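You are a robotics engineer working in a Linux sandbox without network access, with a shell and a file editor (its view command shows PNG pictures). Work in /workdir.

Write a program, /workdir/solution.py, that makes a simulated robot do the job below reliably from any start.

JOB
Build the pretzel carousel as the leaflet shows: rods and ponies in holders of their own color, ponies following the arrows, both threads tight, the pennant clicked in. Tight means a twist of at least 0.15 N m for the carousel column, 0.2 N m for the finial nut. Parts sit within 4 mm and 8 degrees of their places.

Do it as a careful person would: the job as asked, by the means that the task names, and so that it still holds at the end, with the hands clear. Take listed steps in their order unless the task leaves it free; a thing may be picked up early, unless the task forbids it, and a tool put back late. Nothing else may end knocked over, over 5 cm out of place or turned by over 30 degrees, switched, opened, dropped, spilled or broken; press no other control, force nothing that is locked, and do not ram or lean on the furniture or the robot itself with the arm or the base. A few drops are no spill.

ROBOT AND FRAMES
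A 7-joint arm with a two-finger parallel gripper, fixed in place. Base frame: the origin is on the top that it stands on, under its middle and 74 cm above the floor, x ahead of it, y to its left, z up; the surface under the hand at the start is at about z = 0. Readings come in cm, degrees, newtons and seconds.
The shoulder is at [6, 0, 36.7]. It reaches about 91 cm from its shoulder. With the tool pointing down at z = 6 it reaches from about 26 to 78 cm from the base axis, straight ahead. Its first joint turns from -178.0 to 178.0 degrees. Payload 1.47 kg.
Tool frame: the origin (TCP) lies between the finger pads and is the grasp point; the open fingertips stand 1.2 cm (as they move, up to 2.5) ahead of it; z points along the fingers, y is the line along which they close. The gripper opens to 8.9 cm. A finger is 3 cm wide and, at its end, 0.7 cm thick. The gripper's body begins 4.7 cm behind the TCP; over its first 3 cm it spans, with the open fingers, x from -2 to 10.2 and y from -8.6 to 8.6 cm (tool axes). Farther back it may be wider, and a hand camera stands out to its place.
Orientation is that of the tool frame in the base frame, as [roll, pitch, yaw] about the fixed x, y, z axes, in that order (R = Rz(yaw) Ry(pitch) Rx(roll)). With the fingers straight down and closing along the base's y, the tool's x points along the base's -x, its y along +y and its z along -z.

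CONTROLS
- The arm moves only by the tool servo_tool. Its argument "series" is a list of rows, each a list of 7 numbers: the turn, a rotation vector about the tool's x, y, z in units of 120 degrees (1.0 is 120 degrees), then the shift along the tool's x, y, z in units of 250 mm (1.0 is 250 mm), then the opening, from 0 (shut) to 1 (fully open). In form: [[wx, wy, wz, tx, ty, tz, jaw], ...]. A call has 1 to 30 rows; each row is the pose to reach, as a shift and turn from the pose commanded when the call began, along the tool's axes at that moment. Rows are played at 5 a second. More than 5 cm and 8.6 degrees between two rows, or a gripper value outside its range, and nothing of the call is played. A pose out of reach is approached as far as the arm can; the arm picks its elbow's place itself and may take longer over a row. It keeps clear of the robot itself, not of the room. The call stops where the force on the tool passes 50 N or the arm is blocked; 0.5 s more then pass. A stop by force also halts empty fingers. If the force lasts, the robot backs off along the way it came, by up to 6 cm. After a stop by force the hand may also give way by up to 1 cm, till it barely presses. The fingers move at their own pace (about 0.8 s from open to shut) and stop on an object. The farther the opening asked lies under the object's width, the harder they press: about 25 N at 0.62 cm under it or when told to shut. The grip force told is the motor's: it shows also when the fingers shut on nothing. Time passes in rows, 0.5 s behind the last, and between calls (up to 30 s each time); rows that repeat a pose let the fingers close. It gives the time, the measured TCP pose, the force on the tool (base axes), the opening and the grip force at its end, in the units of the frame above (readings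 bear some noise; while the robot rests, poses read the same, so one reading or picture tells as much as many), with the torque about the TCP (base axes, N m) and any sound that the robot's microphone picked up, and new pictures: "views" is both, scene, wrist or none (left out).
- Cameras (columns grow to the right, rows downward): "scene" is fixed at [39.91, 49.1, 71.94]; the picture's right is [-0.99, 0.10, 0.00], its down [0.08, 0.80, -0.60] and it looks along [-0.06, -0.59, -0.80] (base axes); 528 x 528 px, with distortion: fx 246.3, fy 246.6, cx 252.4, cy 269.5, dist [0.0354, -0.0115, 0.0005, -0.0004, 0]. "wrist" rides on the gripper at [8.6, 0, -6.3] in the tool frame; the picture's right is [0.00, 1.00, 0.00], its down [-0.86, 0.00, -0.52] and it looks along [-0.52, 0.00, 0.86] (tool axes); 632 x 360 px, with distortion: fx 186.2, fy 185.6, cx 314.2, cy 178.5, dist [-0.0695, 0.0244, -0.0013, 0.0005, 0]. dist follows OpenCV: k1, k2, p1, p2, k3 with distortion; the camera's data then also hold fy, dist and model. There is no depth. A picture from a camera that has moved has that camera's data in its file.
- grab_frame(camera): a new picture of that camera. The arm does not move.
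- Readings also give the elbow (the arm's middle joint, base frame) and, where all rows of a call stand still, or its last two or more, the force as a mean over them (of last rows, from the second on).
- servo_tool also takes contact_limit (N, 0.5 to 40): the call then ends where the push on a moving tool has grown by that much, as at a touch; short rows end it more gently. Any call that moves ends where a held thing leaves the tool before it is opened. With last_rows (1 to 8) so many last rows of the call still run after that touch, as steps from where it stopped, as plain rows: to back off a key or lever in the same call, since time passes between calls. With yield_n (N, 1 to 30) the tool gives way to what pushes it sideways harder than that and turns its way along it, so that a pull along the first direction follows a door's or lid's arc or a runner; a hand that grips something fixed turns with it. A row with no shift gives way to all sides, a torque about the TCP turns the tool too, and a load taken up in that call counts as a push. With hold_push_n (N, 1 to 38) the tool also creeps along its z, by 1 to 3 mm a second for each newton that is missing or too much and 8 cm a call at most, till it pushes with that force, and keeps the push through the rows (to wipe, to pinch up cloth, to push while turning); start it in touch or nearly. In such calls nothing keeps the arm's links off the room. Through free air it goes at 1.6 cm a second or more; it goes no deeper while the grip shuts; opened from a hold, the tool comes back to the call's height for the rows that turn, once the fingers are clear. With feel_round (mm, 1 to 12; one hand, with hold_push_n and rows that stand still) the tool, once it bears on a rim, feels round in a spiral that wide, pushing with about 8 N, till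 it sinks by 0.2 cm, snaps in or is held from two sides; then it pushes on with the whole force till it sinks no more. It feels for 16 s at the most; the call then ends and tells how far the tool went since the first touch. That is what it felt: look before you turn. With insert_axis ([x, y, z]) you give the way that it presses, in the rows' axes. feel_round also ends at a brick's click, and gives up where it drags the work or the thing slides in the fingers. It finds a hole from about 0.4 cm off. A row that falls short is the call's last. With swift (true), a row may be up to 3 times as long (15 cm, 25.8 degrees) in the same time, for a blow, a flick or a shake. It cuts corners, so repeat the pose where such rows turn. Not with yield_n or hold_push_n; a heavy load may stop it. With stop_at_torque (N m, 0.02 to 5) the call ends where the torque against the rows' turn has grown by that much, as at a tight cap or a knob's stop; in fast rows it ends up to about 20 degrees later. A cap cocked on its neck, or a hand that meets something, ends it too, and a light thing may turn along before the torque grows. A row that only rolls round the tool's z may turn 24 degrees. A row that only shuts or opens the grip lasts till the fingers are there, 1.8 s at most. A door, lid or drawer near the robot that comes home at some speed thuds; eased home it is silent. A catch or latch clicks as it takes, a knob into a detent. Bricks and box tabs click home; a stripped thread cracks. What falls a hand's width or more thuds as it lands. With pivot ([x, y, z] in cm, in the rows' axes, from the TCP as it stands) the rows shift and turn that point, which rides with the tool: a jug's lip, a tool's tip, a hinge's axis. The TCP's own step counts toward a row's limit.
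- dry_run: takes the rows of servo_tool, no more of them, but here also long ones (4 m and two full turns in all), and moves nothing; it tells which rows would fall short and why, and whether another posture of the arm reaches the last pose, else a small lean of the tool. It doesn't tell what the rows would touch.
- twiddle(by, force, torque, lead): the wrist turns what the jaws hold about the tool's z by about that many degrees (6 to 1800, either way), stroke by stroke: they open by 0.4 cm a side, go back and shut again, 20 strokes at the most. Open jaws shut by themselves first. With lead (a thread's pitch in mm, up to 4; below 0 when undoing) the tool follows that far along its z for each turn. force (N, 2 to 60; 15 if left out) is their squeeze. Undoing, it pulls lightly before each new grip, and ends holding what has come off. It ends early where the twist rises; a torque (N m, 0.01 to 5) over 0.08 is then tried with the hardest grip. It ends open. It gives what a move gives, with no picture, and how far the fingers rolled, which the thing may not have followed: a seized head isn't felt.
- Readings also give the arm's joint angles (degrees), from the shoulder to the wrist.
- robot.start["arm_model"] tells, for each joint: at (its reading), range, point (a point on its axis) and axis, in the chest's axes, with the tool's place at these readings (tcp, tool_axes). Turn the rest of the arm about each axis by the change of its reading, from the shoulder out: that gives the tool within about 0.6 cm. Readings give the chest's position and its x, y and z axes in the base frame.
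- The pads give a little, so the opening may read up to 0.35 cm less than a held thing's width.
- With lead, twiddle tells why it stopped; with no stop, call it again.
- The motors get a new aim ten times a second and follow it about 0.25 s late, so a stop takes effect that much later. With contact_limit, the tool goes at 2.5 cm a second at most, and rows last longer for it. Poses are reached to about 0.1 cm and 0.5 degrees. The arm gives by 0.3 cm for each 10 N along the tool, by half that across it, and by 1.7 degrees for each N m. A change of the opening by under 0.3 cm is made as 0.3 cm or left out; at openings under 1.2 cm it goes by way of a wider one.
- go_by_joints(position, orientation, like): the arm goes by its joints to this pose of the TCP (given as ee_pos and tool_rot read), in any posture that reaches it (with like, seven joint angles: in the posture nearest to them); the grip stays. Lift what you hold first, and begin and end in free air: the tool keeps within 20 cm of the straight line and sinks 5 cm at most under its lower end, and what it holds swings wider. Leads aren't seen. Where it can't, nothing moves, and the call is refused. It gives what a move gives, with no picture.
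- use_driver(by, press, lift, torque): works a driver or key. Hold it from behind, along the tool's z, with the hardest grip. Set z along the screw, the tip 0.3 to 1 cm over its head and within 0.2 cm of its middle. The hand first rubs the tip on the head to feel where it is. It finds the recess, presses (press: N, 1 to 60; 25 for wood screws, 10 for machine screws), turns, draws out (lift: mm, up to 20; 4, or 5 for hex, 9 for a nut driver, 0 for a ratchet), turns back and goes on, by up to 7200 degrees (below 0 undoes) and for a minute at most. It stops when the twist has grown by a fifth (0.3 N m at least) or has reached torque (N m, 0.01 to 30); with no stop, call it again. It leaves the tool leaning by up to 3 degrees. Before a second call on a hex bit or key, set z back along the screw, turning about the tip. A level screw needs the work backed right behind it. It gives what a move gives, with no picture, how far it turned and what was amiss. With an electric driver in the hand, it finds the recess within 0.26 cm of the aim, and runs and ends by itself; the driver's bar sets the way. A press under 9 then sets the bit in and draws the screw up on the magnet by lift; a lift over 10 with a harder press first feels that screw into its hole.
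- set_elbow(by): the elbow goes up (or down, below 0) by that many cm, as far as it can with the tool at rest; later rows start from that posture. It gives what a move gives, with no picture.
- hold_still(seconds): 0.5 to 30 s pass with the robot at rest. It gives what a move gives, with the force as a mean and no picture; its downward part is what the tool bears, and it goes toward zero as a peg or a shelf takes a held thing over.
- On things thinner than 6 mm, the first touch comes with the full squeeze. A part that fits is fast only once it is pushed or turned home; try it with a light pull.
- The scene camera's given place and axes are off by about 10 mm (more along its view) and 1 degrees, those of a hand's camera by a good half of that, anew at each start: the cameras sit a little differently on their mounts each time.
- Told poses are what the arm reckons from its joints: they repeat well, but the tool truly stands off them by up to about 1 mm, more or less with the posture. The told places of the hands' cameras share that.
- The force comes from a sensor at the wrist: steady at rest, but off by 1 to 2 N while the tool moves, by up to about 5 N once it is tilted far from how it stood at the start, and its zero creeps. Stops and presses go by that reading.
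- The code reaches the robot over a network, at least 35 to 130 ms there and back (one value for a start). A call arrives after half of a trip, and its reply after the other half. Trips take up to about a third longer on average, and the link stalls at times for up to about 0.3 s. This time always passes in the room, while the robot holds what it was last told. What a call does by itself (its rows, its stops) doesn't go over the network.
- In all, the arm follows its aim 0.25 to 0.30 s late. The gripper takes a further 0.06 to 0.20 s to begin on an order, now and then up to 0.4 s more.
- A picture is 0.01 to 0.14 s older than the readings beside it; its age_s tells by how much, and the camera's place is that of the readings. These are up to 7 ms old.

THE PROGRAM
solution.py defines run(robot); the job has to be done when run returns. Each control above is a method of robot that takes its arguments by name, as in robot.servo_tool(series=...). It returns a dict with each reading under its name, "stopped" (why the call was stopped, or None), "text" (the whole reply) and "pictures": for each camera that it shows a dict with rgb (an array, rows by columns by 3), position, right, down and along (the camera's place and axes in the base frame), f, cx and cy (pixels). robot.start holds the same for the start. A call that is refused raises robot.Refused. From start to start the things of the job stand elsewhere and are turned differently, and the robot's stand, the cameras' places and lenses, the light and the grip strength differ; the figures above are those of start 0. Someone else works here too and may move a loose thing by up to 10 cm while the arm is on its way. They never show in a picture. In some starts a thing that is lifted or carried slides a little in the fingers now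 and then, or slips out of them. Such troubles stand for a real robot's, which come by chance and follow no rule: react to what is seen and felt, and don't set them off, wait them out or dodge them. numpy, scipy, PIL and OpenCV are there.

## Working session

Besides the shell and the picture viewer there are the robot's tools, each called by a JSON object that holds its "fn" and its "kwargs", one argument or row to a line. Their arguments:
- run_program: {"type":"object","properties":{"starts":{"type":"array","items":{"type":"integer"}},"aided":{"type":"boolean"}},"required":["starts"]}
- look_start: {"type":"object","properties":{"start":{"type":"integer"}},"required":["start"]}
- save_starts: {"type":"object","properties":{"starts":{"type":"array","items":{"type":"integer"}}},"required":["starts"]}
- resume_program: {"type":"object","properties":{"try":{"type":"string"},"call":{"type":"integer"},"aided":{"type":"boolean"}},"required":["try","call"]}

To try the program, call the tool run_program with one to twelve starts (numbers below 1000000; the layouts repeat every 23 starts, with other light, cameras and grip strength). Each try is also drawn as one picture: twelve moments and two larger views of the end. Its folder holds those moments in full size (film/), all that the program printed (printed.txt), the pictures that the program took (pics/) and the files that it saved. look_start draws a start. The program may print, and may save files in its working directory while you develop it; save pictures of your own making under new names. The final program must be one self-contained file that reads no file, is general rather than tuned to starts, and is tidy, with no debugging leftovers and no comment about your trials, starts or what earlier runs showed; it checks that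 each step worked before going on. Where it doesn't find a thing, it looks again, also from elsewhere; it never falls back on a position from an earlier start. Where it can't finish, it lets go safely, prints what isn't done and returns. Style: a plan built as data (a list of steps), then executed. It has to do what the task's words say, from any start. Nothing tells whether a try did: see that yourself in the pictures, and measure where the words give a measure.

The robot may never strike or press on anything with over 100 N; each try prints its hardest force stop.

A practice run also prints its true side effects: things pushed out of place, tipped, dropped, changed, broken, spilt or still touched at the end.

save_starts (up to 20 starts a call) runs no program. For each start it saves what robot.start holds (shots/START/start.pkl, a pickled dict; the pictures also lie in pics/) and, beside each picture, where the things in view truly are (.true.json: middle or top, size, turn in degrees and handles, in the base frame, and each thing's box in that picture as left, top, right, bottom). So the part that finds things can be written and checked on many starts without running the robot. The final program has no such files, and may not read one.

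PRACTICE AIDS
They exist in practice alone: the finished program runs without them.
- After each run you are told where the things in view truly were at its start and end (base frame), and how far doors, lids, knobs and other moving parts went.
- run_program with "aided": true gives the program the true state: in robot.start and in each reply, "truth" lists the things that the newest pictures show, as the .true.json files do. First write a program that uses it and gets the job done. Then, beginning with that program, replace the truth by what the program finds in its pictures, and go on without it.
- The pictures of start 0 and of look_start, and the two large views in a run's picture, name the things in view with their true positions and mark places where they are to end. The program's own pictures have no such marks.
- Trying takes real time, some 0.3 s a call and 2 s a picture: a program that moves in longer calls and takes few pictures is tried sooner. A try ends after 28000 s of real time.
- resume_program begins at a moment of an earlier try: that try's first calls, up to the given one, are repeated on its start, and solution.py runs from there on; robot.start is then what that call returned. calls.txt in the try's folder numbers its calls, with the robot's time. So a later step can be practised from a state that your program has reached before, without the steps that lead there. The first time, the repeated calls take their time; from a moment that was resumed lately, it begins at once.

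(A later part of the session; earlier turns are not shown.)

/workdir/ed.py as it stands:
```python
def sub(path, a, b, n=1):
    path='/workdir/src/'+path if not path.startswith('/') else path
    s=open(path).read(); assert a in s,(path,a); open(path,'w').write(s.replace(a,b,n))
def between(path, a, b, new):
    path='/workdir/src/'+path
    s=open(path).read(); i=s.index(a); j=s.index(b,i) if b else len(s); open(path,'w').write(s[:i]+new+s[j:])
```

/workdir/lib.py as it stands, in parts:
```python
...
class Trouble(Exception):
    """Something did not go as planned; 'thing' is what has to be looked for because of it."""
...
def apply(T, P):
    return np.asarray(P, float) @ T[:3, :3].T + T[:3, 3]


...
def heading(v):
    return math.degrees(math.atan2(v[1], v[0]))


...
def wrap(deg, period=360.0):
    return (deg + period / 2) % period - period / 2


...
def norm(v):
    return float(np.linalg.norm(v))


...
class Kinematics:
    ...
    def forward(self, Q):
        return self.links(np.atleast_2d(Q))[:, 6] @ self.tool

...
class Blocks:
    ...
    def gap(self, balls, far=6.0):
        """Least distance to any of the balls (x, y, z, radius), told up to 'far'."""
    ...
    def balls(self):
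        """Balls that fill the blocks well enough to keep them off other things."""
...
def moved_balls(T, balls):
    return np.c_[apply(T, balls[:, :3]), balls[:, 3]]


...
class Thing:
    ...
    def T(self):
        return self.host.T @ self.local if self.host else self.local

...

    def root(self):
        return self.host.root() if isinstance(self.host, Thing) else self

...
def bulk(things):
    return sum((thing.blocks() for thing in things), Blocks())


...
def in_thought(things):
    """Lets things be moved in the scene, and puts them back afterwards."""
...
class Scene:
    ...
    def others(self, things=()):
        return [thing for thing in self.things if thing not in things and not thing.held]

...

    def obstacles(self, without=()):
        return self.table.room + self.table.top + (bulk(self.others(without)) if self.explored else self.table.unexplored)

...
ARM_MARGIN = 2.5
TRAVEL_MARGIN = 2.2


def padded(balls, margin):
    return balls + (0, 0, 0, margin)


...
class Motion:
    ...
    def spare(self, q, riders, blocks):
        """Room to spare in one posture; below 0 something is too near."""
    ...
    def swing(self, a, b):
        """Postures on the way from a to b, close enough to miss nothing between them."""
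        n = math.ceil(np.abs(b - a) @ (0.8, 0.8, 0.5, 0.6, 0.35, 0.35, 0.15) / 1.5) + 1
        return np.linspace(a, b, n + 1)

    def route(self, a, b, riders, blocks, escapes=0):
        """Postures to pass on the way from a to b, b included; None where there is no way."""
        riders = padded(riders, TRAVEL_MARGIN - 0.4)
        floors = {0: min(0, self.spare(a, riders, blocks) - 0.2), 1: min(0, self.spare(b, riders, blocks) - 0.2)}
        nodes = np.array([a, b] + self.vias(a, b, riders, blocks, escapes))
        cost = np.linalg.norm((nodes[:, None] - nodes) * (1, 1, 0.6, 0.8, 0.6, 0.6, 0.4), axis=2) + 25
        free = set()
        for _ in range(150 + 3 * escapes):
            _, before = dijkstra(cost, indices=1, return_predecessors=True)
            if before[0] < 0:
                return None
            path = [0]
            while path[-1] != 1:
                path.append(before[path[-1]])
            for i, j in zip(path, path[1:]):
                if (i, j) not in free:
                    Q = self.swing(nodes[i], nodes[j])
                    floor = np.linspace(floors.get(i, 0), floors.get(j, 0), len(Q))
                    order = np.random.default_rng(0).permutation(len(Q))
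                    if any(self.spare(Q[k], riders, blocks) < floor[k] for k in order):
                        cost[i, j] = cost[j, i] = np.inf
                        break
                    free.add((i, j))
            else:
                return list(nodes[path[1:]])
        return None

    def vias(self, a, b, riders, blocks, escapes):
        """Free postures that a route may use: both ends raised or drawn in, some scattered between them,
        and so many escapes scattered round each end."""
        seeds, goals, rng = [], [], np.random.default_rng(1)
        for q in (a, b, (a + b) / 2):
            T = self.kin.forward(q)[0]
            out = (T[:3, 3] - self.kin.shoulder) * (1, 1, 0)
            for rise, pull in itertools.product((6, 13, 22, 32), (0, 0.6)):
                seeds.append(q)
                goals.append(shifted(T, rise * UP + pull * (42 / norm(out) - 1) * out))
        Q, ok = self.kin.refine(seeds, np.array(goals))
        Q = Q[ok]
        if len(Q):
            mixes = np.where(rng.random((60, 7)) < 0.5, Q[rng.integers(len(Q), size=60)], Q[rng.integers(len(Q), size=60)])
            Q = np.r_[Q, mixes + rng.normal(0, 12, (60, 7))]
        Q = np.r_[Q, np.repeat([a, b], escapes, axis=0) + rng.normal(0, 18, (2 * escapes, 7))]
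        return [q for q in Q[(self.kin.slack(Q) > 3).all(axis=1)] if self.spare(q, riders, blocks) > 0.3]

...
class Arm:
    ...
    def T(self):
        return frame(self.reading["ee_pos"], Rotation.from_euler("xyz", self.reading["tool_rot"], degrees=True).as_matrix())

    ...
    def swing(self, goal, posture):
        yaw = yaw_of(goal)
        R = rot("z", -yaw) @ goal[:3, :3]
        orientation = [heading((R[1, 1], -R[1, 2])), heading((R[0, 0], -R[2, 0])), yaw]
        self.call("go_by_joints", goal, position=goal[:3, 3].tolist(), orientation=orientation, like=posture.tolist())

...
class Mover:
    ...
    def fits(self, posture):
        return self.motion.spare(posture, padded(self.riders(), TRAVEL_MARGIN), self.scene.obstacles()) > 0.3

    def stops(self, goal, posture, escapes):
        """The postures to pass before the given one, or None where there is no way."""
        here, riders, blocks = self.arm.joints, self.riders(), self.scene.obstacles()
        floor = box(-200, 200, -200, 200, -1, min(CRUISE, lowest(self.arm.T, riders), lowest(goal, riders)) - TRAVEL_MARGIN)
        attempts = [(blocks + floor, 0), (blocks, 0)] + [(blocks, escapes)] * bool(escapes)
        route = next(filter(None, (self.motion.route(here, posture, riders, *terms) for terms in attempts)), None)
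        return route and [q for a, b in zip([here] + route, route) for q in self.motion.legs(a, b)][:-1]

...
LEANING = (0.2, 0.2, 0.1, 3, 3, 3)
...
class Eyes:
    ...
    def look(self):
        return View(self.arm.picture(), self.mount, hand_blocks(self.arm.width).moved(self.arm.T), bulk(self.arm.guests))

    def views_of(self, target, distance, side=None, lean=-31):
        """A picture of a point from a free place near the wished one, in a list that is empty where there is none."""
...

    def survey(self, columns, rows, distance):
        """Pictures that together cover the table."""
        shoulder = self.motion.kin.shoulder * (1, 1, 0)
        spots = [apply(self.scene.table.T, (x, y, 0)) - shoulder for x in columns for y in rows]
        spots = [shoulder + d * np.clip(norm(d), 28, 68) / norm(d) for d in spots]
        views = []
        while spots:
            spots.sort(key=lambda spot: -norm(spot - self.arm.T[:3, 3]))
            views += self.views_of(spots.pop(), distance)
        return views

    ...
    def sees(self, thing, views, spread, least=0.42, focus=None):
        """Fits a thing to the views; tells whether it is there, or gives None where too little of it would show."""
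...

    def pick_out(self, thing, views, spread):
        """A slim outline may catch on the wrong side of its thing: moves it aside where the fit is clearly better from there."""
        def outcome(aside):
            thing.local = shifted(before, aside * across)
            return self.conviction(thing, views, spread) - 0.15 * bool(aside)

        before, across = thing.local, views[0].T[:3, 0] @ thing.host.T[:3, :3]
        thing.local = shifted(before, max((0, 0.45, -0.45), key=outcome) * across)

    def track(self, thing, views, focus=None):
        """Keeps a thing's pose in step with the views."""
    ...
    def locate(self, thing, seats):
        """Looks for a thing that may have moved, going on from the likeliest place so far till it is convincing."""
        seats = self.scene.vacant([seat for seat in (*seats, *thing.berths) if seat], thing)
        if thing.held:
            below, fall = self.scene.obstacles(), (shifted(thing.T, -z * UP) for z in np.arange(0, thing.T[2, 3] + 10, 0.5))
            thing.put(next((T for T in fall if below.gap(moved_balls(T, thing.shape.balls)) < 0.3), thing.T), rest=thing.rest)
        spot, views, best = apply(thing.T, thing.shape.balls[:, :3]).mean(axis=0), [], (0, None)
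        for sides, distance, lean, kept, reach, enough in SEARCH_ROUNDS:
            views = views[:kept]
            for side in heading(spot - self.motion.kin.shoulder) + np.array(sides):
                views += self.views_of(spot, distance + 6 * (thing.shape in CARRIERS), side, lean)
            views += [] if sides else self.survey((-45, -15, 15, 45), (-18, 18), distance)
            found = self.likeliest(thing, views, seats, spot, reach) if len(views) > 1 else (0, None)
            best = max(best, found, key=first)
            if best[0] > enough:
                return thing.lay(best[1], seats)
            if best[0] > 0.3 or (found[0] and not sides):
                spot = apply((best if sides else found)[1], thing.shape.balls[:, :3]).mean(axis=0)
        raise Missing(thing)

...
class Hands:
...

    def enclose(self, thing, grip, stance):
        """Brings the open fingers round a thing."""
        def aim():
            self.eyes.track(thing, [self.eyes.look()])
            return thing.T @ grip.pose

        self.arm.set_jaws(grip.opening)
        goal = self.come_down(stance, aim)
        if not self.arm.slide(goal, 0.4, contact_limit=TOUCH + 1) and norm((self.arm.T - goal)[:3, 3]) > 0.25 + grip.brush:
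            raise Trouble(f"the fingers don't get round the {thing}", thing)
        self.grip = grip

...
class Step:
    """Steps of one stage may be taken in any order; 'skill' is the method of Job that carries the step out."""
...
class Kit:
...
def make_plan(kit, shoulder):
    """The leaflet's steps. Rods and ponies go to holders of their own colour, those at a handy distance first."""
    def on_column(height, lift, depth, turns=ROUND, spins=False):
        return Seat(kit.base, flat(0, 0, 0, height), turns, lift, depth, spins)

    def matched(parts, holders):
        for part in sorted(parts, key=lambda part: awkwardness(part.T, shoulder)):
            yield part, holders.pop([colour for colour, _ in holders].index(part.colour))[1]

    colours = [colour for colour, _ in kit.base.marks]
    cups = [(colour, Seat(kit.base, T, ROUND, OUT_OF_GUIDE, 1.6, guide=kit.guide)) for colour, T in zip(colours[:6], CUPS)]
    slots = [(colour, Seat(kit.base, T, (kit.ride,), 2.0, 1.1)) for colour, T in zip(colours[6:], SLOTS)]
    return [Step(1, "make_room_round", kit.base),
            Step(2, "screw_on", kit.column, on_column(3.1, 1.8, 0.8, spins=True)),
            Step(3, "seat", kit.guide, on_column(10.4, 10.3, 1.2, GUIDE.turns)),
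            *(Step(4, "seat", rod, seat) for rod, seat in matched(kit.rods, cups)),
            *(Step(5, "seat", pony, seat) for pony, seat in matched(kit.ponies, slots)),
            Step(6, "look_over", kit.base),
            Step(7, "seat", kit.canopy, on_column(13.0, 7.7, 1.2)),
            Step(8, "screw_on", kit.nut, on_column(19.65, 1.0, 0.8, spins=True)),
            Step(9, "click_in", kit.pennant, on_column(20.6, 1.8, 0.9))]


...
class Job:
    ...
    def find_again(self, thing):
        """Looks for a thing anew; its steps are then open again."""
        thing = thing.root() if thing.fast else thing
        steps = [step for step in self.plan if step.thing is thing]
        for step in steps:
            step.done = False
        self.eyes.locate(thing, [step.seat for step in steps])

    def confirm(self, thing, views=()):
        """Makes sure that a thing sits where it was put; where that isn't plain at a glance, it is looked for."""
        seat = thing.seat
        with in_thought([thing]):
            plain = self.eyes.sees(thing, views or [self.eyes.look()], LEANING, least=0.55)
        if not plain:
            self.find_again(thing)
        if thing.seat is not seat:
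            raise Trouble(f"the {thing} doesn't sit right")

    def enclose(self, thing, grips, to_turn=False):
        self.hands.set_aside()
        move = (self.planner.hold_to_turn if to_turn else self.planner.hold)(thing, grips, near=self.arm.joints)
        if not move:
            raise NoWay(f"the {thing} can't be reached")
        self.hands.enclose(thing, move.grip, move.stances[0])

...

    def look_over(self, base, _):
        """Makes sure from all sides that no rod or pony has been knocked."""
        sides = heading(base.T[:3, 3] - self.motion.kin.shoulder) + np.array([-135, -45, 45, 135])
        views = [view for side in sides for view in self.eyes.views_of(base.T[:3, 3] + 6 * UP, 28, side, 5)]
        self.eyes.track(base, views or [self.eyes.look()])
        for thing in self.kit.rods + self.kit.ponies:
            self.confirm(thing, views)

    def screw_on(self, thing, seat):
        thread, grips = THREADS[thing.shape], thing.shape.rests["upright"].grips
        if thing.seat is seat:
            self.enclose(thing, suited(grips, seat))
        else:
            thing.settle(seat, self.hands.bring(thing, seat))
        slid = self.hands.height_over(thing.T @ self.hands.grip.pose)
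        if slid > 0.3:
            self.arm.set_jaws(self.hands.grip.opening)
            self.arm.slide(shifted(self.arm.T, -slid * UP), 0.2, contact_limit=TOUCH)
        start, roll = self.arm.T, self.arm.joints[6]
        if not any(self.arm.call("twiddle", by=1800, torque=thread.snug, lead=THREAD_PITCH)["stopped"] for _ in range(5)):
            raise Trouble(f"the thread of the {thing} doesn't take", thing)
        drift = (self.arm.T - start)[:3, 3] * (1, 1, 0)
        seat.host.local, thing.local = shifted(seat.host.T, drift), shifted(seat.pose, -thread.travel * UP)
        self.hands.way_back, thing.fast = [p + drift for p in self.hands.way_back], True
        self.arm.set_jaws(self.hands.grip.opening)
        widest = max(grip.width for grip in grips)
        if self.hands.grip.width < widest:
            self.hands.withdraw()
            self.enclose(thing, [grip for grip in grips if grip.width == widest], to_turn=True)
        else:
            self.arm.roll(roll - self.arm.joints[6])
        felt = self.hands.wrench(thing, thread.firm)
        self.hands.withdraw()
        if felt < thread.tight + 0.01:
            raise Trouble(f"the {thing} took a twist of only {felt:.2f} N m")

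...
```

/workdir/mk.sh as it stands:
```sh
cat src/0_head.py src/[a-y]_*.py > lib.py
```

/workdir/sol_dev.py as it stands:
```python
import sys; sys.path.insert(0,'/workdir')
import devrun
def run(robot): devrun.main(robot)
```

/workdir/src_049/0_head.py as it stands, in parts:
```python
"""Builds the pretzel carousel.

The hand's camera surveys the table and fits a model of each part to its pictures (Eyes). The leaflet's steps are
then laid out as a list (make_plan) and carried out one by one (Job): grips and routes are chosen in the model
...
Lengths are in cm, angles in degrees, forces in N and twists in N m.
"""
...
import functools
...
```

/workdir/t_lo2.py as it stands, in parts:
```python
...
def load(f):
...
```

```bash
cd /workdir && ls src && python3 - <<'E'
from ed import sub, between
import glob,os
F={os.path.basename(f)[0]:os.path.basename(f) for f in glob.glob('src/*')}
between(F['i'],"    def route(self, a, b","    def vias(",'''    def toll(self, a, b, floors, riders, blocks, frail):
        """Extra cost of the swing from a to b: infinite where the room to spare sinks under the floors of its two ends.
        The middle of a long swing strays the most, so there it should also give what is frail a wide berth."""
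        Q = self.swing(a, b)
        floor = np.linspace(*floors, len(Q))
        if any(self.spare(Q[k], riders, blocks) < floor[k] for k in np.random.default_rng(0).permutation(len(Q))):
            return np.inf
        wished = floor + min(WIDE_BERTH, 0.04 * len(Q)) * np.sin(np.linspace(0, math.pi, len(Q)))
        gaps = [frail.gap(moved_balls(T, riders)) for T in self.kin.forward(Q)]
        return 100 * max(0, *(wished - gaps))

    def route(self, a, b, riders, frail, blocks, escapes):
        """Postures to pass on the way from a to b, b included; None where there is no way."""
        riders = padded(riders, TRAVEL_MARGIN - 0.4)
        nodes = np.array([a, b] + self.vias(a, b, riders, blocks, escapes))
        floors = np.r_[[min(0, self.spare(q, riders, blocks) - 0.2) for q in (a, b)], np.zeros(len(nodes) - 2)]
        cost = np.linalg.norm((nodes[:, None] - nodes) * (1, 1, 0.6, 0.8, 0.6, 0.6, 0.4), axis=2) + 25
        rated = np.zeros(cost.shape, bool)
        for left in range(150 + 3 * escapes, -1, -1):
            _, before = dijkstra(cost if left else np.where(rated, cost, np.inf), indices=1, return_predecessors=True)
            if before[0] < 0:
                break
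            path = [0]
            while path[-1] != 1:
                path.append(before[path[-1]])
            fresh = [(i, j) for i, j in zip(path, path[1:]) if not rated[i, j]]
            if not fresh:
                return list(nodes[path[1:]])
            for i, j in fresh:
                rated[i, j] = rated[j, i] = True
                cost[i, j] = cost[j, i] = cost[i, j] + self.toll(nodes[i], nodes[j], floors[[i, j]], riders, blocks, frail)
                if np.isinf(cost[i, j]):
                    break
        return None

''')
sub(F['i'],"TRAVEL_MARGIN = 2.2\n","TRAVEL_MARGIN = 2.2\nWIDE_BERTH = 3.0\n")
sub(F['k'],"""        route = next(filter(None, (self.motion.route(here, posture, riders, *terms) for terms in attempts)), None)
""","""        route = next(filter(None, (self.motion.route(here, posture, riders, blocks, *terms) for terms in attempts)), None)
""")
sub(F['l'],'''    def survey(self''','''    def face(self, thing):
        """A picture of a thing from low down on its outer side, which shows best how it sits."""
        side = heading((thing.T - thing.root().T)[:3, 3])
        return self.views_of(thing.middle(), 24, side, 15) or [self.look()]

    def survey(self''')
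sub(F['l'],"spot, views, best = apply(thing.T, thing.shape.balls[:, :3]).mean(axis=0), [], (0, None)","spot, views, best = thing.middle(), [], (0, None)")
sub(F['l'],'''    def pick_out(self''','''    def sits(self, thing, views):
        """Whether the views plainly show a thing where it was put; None where too little of it would show."""
        with in_thought([thing]):
            return self.sees(thing, views, LEANING, least=0.55)

    def pick_out(self''')
sub(F['g'],'''    def root(self):''','''    def middle(self):
        return apply(self.T, self.shape.balls[:, :3]).mean(axis=0)

    def root(self):''')
between(F['q'],"    def confirm(self","    def enclose(",'''    def confirm(self, thing):
        """Makes sure that a thing sits where it was put; where two looks don't make that plain, it is searched for."""
        if not (self.eyes.sits(thing, [self.eyes.look()]) or self.eyes.sits(thing, self.eyes.face(thing))):
            self.settle_doubt(thing)

    def settle_doubt(self, thing):
        seat = thing.seat
        self.find_again(thing)
        if thing.seat is not seat:
            raise Trouble(f"the {thing} doesn't sit right")

''')
between(F['q'],"    def look_over(self","    def screw_on(",'''    def look_over(self, base, _):
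        """Makes sure from all sides that no rod or pony has been knocked; after a search, the rest is looked over anew."""
        parts, outward = self.kit.rods + self.kit.ponies, heading(base.T[:3, 3] - self.motion.kin.shoulder)
        ring = sorted(self.kit.ponies, key=lambda pony: wrap(heading((pony.T - base.T)[:3, 3]) - outward))
        while parts:
            flanks = {pony: self.eyes.face(pony) for pony in ring}
            views = sum(flanks.values(), [])
            self.eyes.track(base, views)
            doubtful = [part for part in parts if self.eyes.sits(part, flanks.get(part, views)) is False]
            for part in doubtful:
                self.settle_doubt(part)
            parts = [part for part in parts if doubtful and part not in doubtful]

''')
sub(F['p'],'''on_column(20.6, 1.8, 0.9))]''','''on_column(20.6, 1.8, 0.9)),
            Step(10, "look_over", kit.base)]''')
E
sh mk.sh; grep -n "def gap" -A16 src/b_solids*; grep -n "def nearest" -A10 src/b_solids*; grep -n "room\b\|unexplored\|\.top" src/e_table*; cat src/n_hands*
```

```text
0_head.py
a_kin.py
b_solids.py
c_view.py
d_body.py
e_table.py
f_shapes.py
g_fit.py
h_search.py
i_motion.py
j_arm.py
k_mover.py
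l_eyes.py
m_plan.py
n_hands.py
p_kit.py
q_job.py
30:    def gap(self, balls, far=6.0):
31-        """Least distance to any of the balls (x, y, z, radius), told up to 'far'."""
32-        if not len(self.poses) or not len(balls):
33-            return far
34-        middle = balls[:, :3].mean(axis=0)
35-        spread = (np.linalg.norm(balls[:, :3] - middle, axis=1) + balls[:, 3]).max()
36-        near = self.distances(middle[None])[:, 0] < spread + far
37-        if not near.any():
38-            return far
39-        return min(far, float((Blocks(self.poses[near], self.sizes[near]).distances(balls[:, :3]) - balls[:, 3]).min()))
40-
41-    def balls(self):
42-        """Balls that fill the blocks well enough to keep them off other things."""
43-        balls = []
44-        for T, (hx, hy, hz, radius) in zip(self.poses, self.sizes):
45-            r = max(0.35, min(hx + radius, hy + radius, hz))
46-            pitch = 1.2 * max(r, 0.8)
26:    def nearest(self, P):
27-        """Distance from each of many points to the nearest block."""
28-        return functools.reduce(np.minimum, (Blocks(*block).distances(P)[0] for block in zip(self.poses, self.sizes)))
29-
30-    def gap(self, balls, far=6.0):
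31-        """Least distance to any of the balls (x, y, z, radius), told up to 'far'."""
32-        if not len(self.poses) or not len(balls):
33-            return far
34-        middle = balls[:, :3].mean(axis=0)
35-        spread = (np.linalg.norm(balls[:, :3] - middle, axis=1) + balls[:, 3]).max()
36-        near = self.distances(middle[None])[:, 0] < spread + far
1:# ---------------------------------------------------------------- the table and the room
41:        self.top = box(-x, x, -y, y, -10, 0, self.T)
42:        self.unexplored = box(-x, x, -y, y, 0, TALLEST, self.T)
44:        self.room = STAND + box(-x, x, far * y, far * (y + 80), -10, TALLEST, self.T)
46:            self.room += box(s * (x - 2), s * (x + 80), -200, 200, -10, 200, self.T)
# ---------------------------------------------------------------- taking and putting

TOUCH = 3.0
BUMP = 7.0
NUDGES = [(0, 0, 0), (0.13, 0, 0), (-0.13, 0, 0), (0, 0.13, 0), (0, -0.13, 0), (0.24, 0, 0), (-0.24, 0, 0)]


class Hands:
    """Takes things and puts them in their seats, by sight and by touch."""

    def __init__(self, eyes, planner):
        self.eyes, self.planner, self.mover, self.arm = eyes, planner, eyes.mover, eyes.arm
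        self.grip, self.misses, self.last_aim, self.way_back = Grip(np.eye(4), 0, 0), 0, np.eye(4), []

    def checked(self, goal):
        """The goal, provided it is near enough to the one that was planned for."""
        if norm((goal - self.last_aim)[:3, 3]) > 1.2 or turn_between(goal, self.last_aim) > 9:
            raise Trouble("things don't stand as planned")
        return goal

    def come_down(self, stance, aim):
        """Follows a stance's path down to its gate, toward the tool pose that aim() makes out; gives that pose."""
        tool, gate, clear = stance.path
        self.last_aim = tool
        if not self.mover.go(clear, stance.posture):
            raise NoWay("there is no free way")
        lift, out = (gate - tool)[:3, 3], (clear - gate)[:3, 3]
        self.way_back = [clear[:3, 3]]
        for offset in (lift + out * np.clip((3.5 - lift[2]) / norm(out), 0, 1), lift):
            goal = self.checked(aim())
            self.arm.slide(shifted(goal, offset), contact_limit=BUMP)
            if norm((self.arm.T - shifted(goal, offset))[:3, 3]) > 1.2:
                raise Trouble("something is in the way")
        self.way_back.insert(0, goal[:3, 3] + lift)
        return goal

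    def withdraw(self):
        """Goes back the way the hand came; where the arm is in its own way, with the elbow set anew."""
        while self.way_back:
            goal = frame(self.way_back.pop(0), self.arm.asked[:3, :3])
            for rise in (6, -12, None):
                if self.arm.slide(goal, 1.2) or self.arm.reading["stopped"] or not rise:
                    break
                with contextlib.suppress(Trouble):
                    self.arm.call("set_elbow", self.arm.asked, by=rise)

    def enclose(self, thing, grip, stance):
        """Brings the open fingers round a thing."""
        def aim():
            self.eyes.track(thing, [self.eyes.look()])
            return thing.T @ grip.pose

        self.arm.set_jaws(grip.opening)
        goal = self.come_down(stance, aim)
        if not self.arm.slide(goal, 0.4, contact_limit=TOUCH + 1) and norm((self.arm.T - goal)[:3, 3]) > 0.25 + grip.brush:
            raise Trouble(f"the fingers don't get round the {thing}", thing)
        self.grip = grip

    def holds(self):
        return abs(self.arm.width - self.grip.width) < 0.45 and self.arm.reading["gripper_force"] > 3

    def shut(self, thing):
        self.arm.set_jaws(self.grip.width - thing.shape.squeeze)
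        if not self.holds():
            raise Missing(thing)

    def take(self, thing, grip, stance):
        self.enclose(thing, grip, stance)
        unloaded = self.arm.force[2]
        self.shut(thing)
        gripped = self.arm.T
        if thing.host and thing.host.shape is TRAY:
            self.arm.slide(frame(self.way_back[0], self.arm.asked[:3, :3]), 1.2)
            if unloaded - self.arm.force[2] > 1.15:
                self.arm.slide(gripped, 0.4, contact_limit=BUMP)
                raise Trouble(f"the {thing} is stuck in the {thing.host}", thing)
        off = untwist(inv(gripped) @ thing.T @ grip.pose) * (1, 0, 1, 0, 1, 0)
        thing.put(twist(off) @ inv(grip.pose) @ flat(0, 0, grip.swivel), self.arm, thing.rest)
        self.misses = 0
        self.withdraw()
        self.check_hold(thing)

    def check_hold(self, thing):
        if not self.holds():
            raise Missing(thing)

    def height_over(self, goal):
        return (self.arm.T - goal)[2, 3]

    def touch_down(self, thing, goal, depth):
        """Goes down till the held thing bears; tells whether that is near the goal."""
        for push, pace in ((TOUCH, 0.1 if thing.shape is PONY else 0.25), (TOUCH + 1, 0.1)):
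            if self.arm.slide(shifted(goal, -UP), pace, contact_limit=push):
                raise Trouble(f"nothing bears the {thing}")
            self.check_hold(thing)
            if self.height_over(goal) < depth / 2:
                return True
        return False

    def poke_round(self, thing, aim, seat):
        """Lifts the held thing off the rim and tries places close by; tells whether it went in."""
        for nudge in NUDGES:
            self.arm.slide(shifted(self.arm.asked, 0.5 * UP))
            target = shifted(self.checked(aim()), seat_pose(seat)[:3, :3] @ nudge)
            self.arm.slide(shifted(target, max(self.height_over(target), seat.depth + 0.3) * UP), contact_limit=BUMP)
            if self.touch_down(thing, target, seat.depth):
                return True
        return False

    def feel_round(self, thing, aim, seat):
        """Rubs the held thing round on the rim; tells whether it went in, though it may have slid in the fingers.
        Where the pennant drops off the outside of its narrow rim, its foot stood farther to that side than it seemed."""
        goal, start = aim(), self.arm.T
        for _ in range(3):
            self.arm.play([np.zeros(6)] * 3, hold_push_n=5, feel_round=4, insert_axis=(-self.arm.T[2, :3]).tolist())
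            self.check_hold(thing)
            went = (self.arm.T - start)[:3, 3]
            if thing.shape is PENNANT and -went[2] > seat.depth + 0.25 and norm(went[:2]) > 0.25:
                thing.local = inv(self.arm.T) @ shifted(thing.T, polar(0.4, heading(went)))
                return False
            if self.height_over(goal) < (1.8 if thing.shape in SLIM and self.arm.reading["stopped"] else seat.depth / 2):
                return True
        return False

    def lower(self, thing, seat, stance):
        """Lets the held thing down till it bears in the seat; gives its turn there."""
        turn = min(seat.turns, key=lambda turn: turn_between(seat_pose(seat, turn) @ inv(thing.local), stance.path[0]))

        def goal():
            return seat_pose(seat, turn) @ inv(thing.local)

        def aim():
            self.check_hold(thing)
            views = [self.eyes.look()]
            self.eyes.track_in_hand(thing, views)
            if seat.host and seat.host.shape in CARRIERS:
                self.eyes.track(seat.host, views, seat_pose(seat)[:3, 3])
            return shifted(goal(), self.eyes.hole_offset(seat, views))

        if seat.host and thing.shape in (GUIDE, CANOPY):
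            self.eyes.track(seat.host, self.eyes.views_of(seat.host.T[:3, 3], 38, lean=0))
        self.come_down(stance, aim)
        if not self.touch_down(thing, goal(), seat.depth) and self.height_over(aim()) > (seat.depth / 2 if seat.host else 2.5):
            search = self.poke_round if thing.shape is PONY else self.feel_round
            if not (seat.host and search(thing, aim, seat)):
                raise Trouble(f"the {thing} doesn't go in", seat.host)
        return turn

    def let_go(self, thing, seat, turn):
        thing.settle(seat, turn)
        self.arm.set_jaws(self.grip.opening)
        self.withdraw()

    def lay_down(self, thing):
        """Lays the held thing on the bare table, however it is held."""
        if not self.mover.go_to_any(self.planner.lay_downs(thing, self.mover.riders(), self.arm.joints), ESCAPES):
            raise NoWay(f"there is no place for the {thing}")
        self.last_aim, self.way_back = self.arm.T, [self.arm.T[:3, 3] + 2 * UP]
        self.release_below()

    def release_below(self):
        """Goes straight down till the hand or its load bears, lets go there and withdraws."""
        self.arm.slide(shifted(self.arm.T, -self.arm.T[2, 3] * UP), 0.4, contact_limit=TOUCH)
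        self.arm.slide(shifted(self.arm.T, (0.15 if self.holds() else 1.5) * UP))
        self.arm.set_jaws(self.grip.opening)
        for thing in self.arm.guests[:]:
            thing.lay(thing.T)
        self.withdraw()

    def plan_put_down(self, thing, seat):
        return self.planner.put_down(thing, self.grip._replace(pose=inv(thing.local)), seat, self.arm.joints, self.misses)

    def bring(self, thing, seat):
        """Takes a thing to its seat, by way of other places where it needs a new grip. Ends with it still held."""
        self.set_aside(keep=thing)
        for _ in range(6):
            if thing.held:
                move = self.plan_put_down(thing, seat)
            else:
                move = self.planner.next_move(thing, seat, self.arm.joints) or self.planner.snatch(thing, self.arm.joints)
                if not move:
                    break
                self.take(thing, move.grip, move.stances[0])
            if move and move.seat is seat:
                return self.lower(thing, seat, move.stances[-1])
            self.put_away(thing, move)
        raise NoWay(f"no grip serves for the {thing}", None if thing.host else thing)

    def put_away(self, thing, move):
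        """Puts the held thing into the move's seat, or on the table where there is none; there it is looked at anew."""
        if move and move.seat:
            self.let_go(thing, move.seat, self.lower(thing, move.seat, move.stances[-1]))
        else:
            self.lay_down(thing)
        if not thing.host:
            self.eyes.locate(thing, [])

    def set_aside(self, keep=None):
        """Frees the hand of what it holds."""
        for thing in [thing for thing in self.arm.guests if thing is not keep]:
            self.put_away(thing, self.plan_put_down(thing, None))

    def back_out(self):
        """Breaks off what the hand was at; gives the thing that has left it, if one has."""
        dropped = None if self.holds() else next(iter(self.arm.guests), None)
        if self.arm.asked_width < self.grip.width and (dropped or not self.arm.guests):
            self.arm.set_jaws(self.grip.opening)
        if not dropped:
            self.planner.failed.append(self.last_aim)
            self.misses += 1
        self.withdraw()
        return dropped

    def press(self, force, most, done=lambda: False):
        """Pushes straight down, bit by bit, till done, or till the force or the longest way is reached."""
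        start, zero = self.arm.T, self.arm.force[2]
        step = np.r_[-0.1 * start[2, :3], np.zeros(3)]
        for _ in range(25):
            if done() or self.arm.force[2] - zero > force or (start - self.arm.T)[2, 3] > most:
                break
            self.arm.play([step, step])

    def wrench(self, thing, enough):
        """Turns the enclosed thing clockwise about its axis till the twist is enough; gives the twist that was felt."""
        def twist_now():
            lever = (self.arm.T - thing.T)[:3, 3] / 100
            return self.arm.reading["torque"][2] + np.cross(lever, self.arm.force)[2]

        def twist_at_rest():
            self.arm.play([np.zeros(6)])
            return twist_now()

        zero, felt = np.mean([twist_at_rest() for _ in range(4)]), [0.0, 0.0]
        self.shut(thing)
        start = shifted(self.arm.T, -0.1 * UP)
        for pose in self.planner.sweep(thing, start, self.arm.joints, self.grip.opening):
            self.arm.slide(pose, turn=1.6)
            felt.append(twist_now() - zero)
            if sorted(felt)[-2] > enough:
                break
        self.arm.set_jaws(self.grip.opening)
        self.arm.slide(shifted(start, 0.1 * UP))
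        return sorted(felt)[-2]
```

```bash
cd /workdir && python3 - <<'E'
from ed import sub
s=open('src/i_motion.py').read().replace('give what is frail a wide berth','give the obstacles a wide berth').replace('frail','obstacles')
s=s.replace("""                cost[i, j] = cost[j, i] = cost[i, j] + self.toll(nodes[i], nodes[j], floors[[i, j]], riders, blocks, obstacles)
""","""                cost[[i, j], [j, i]] += self.toll(nodes[i], nodes[j], floors[[i, j]], riders, obstacles, blocks)
""").replace("def toll(self, a, b, floors, riders, blocks, obstacles)","def toll(self, a, b, floors, riders, obstacles, blocks)")
s=s.replace('''"""Postures to pass on the way from a to b, b included; None where there is no way."""''','''"""Postures to pass on the way from a to b, b included; None where there is no way.
        The blocks are the obstacles and whatever else is to be kept out of."""''')
open('src/i_motion.py','w').write(s)
E
sh mk.sh; cat > t_route.py <<'E'
import sys,re,glob,time,devrun,lib
from lib import *
d=sys.argv[1]; fs=sorted(glob.glob(d+'/s[0-9][0-9][0-9].pkl')); res={0:[],3.0:[]}
E=[devrun.load(f) for f in fs[20:]]
for e,n in zip(E,E[1:]):
    b=n.arm.joints
    if np.abs(b-e.arm.joints).max()<20 or e.arm.guests or n.arm.guests: continue
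    if not(e.mover.fits(b) and e.mover.fits(e.arm.joints)): continue
    for W in res:
        lib.WIDE_BERTH=W; t=time.time(); st=e.mover.stops(n.arm.T,b,0); t=time.time()-t
        if st is None: res[W].append((t,-1,9)); continue
        P=[e.arm.joints]+st+[b]; bl=bulk(e.scene.others()); R=e.mover.riders(); g=9
        for p,q in zip(P,P[1:]):
            Q=e.motion.swing(p,q)
            if len(Q)>30: g=min(g,min(bl.gap(moved_balls(T,R)) for T in e.motion.kin.forward(Q[int(.15*len(Q)):int(.85*len(Q))])))
        res[W].append((t,len(st),g))
for W,r in res.items():
    r=np.array(r); print(d[-13:],W,len(r),'time mean %.2f max %.1f'%(r[:,0].mean(),r[:,0].max()),'stops',r[:,1].clip(0).sum(),'none',(r[:,1]<0).sum(),'gaps',np.sort(r[:,2])[:8].round(1))
E
ls -d runs/058_start1036 runs/051_start2317 runs/051_start2322 runs/051_start2312 | xargs -P2 -n1 python3 t_route.py
```

```text
051_start2312 0 29 time mean 0.20 max 0.8 stops 10.0 none 0 gaps [2.  2.1 2.4 2.5 2.5 2.8 3.2 4.4]
051_start2312 3.0 29 time mean 0.41 max 4.4 stops 10.0 none 0 gaps [3.  3.1 3.1 3.2 4.4 4.7 4.8 5.7]
051_start2317 0 62 time mean 0.16 max 0.7 stops 10.0 none 0 gaps [1.8 1.9 2.  2.  2.1 3.9 4.  4.2]
051_start2317 3.0 62 time mean 0.23 max 1.7 stops 16.0 none 0 gaps [3.5 3.9 4.  4.2 4.3 4.3 4.3 4.4]
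051_start2322 0 24 time mean 0.21 max 0.6 stops 8.0 none 0 gaps [1.9 2.  2.1 2.1 2.1 2.4 2.4 3.2]
051_start2322 3.0 24 time mean 0.25 max 0.7 stops 11.0 none 0 gaps [2.4 2.9 3.2 3.3 3.5 3.6 3.8 3.9]
058_start1036 0 33 time mean 0.21 max 0.7 stops 12.0 none 0 gaps [1.8 1.9 2.  2.  2.1 2.4 2.4 2.6]
058_start1036 3.0 33 time mean 0.42 max 3.3 stops 19.0 none 0 gaps [2.9 3.6 4.1 4.3 4.3 4.5 4.7 4.7]
```

```bash
cd /workdir && awk 'length>130' lib.py; python3 t_unused.py; cp sol_dev.py solution.py
```

```text
['__add__']
```

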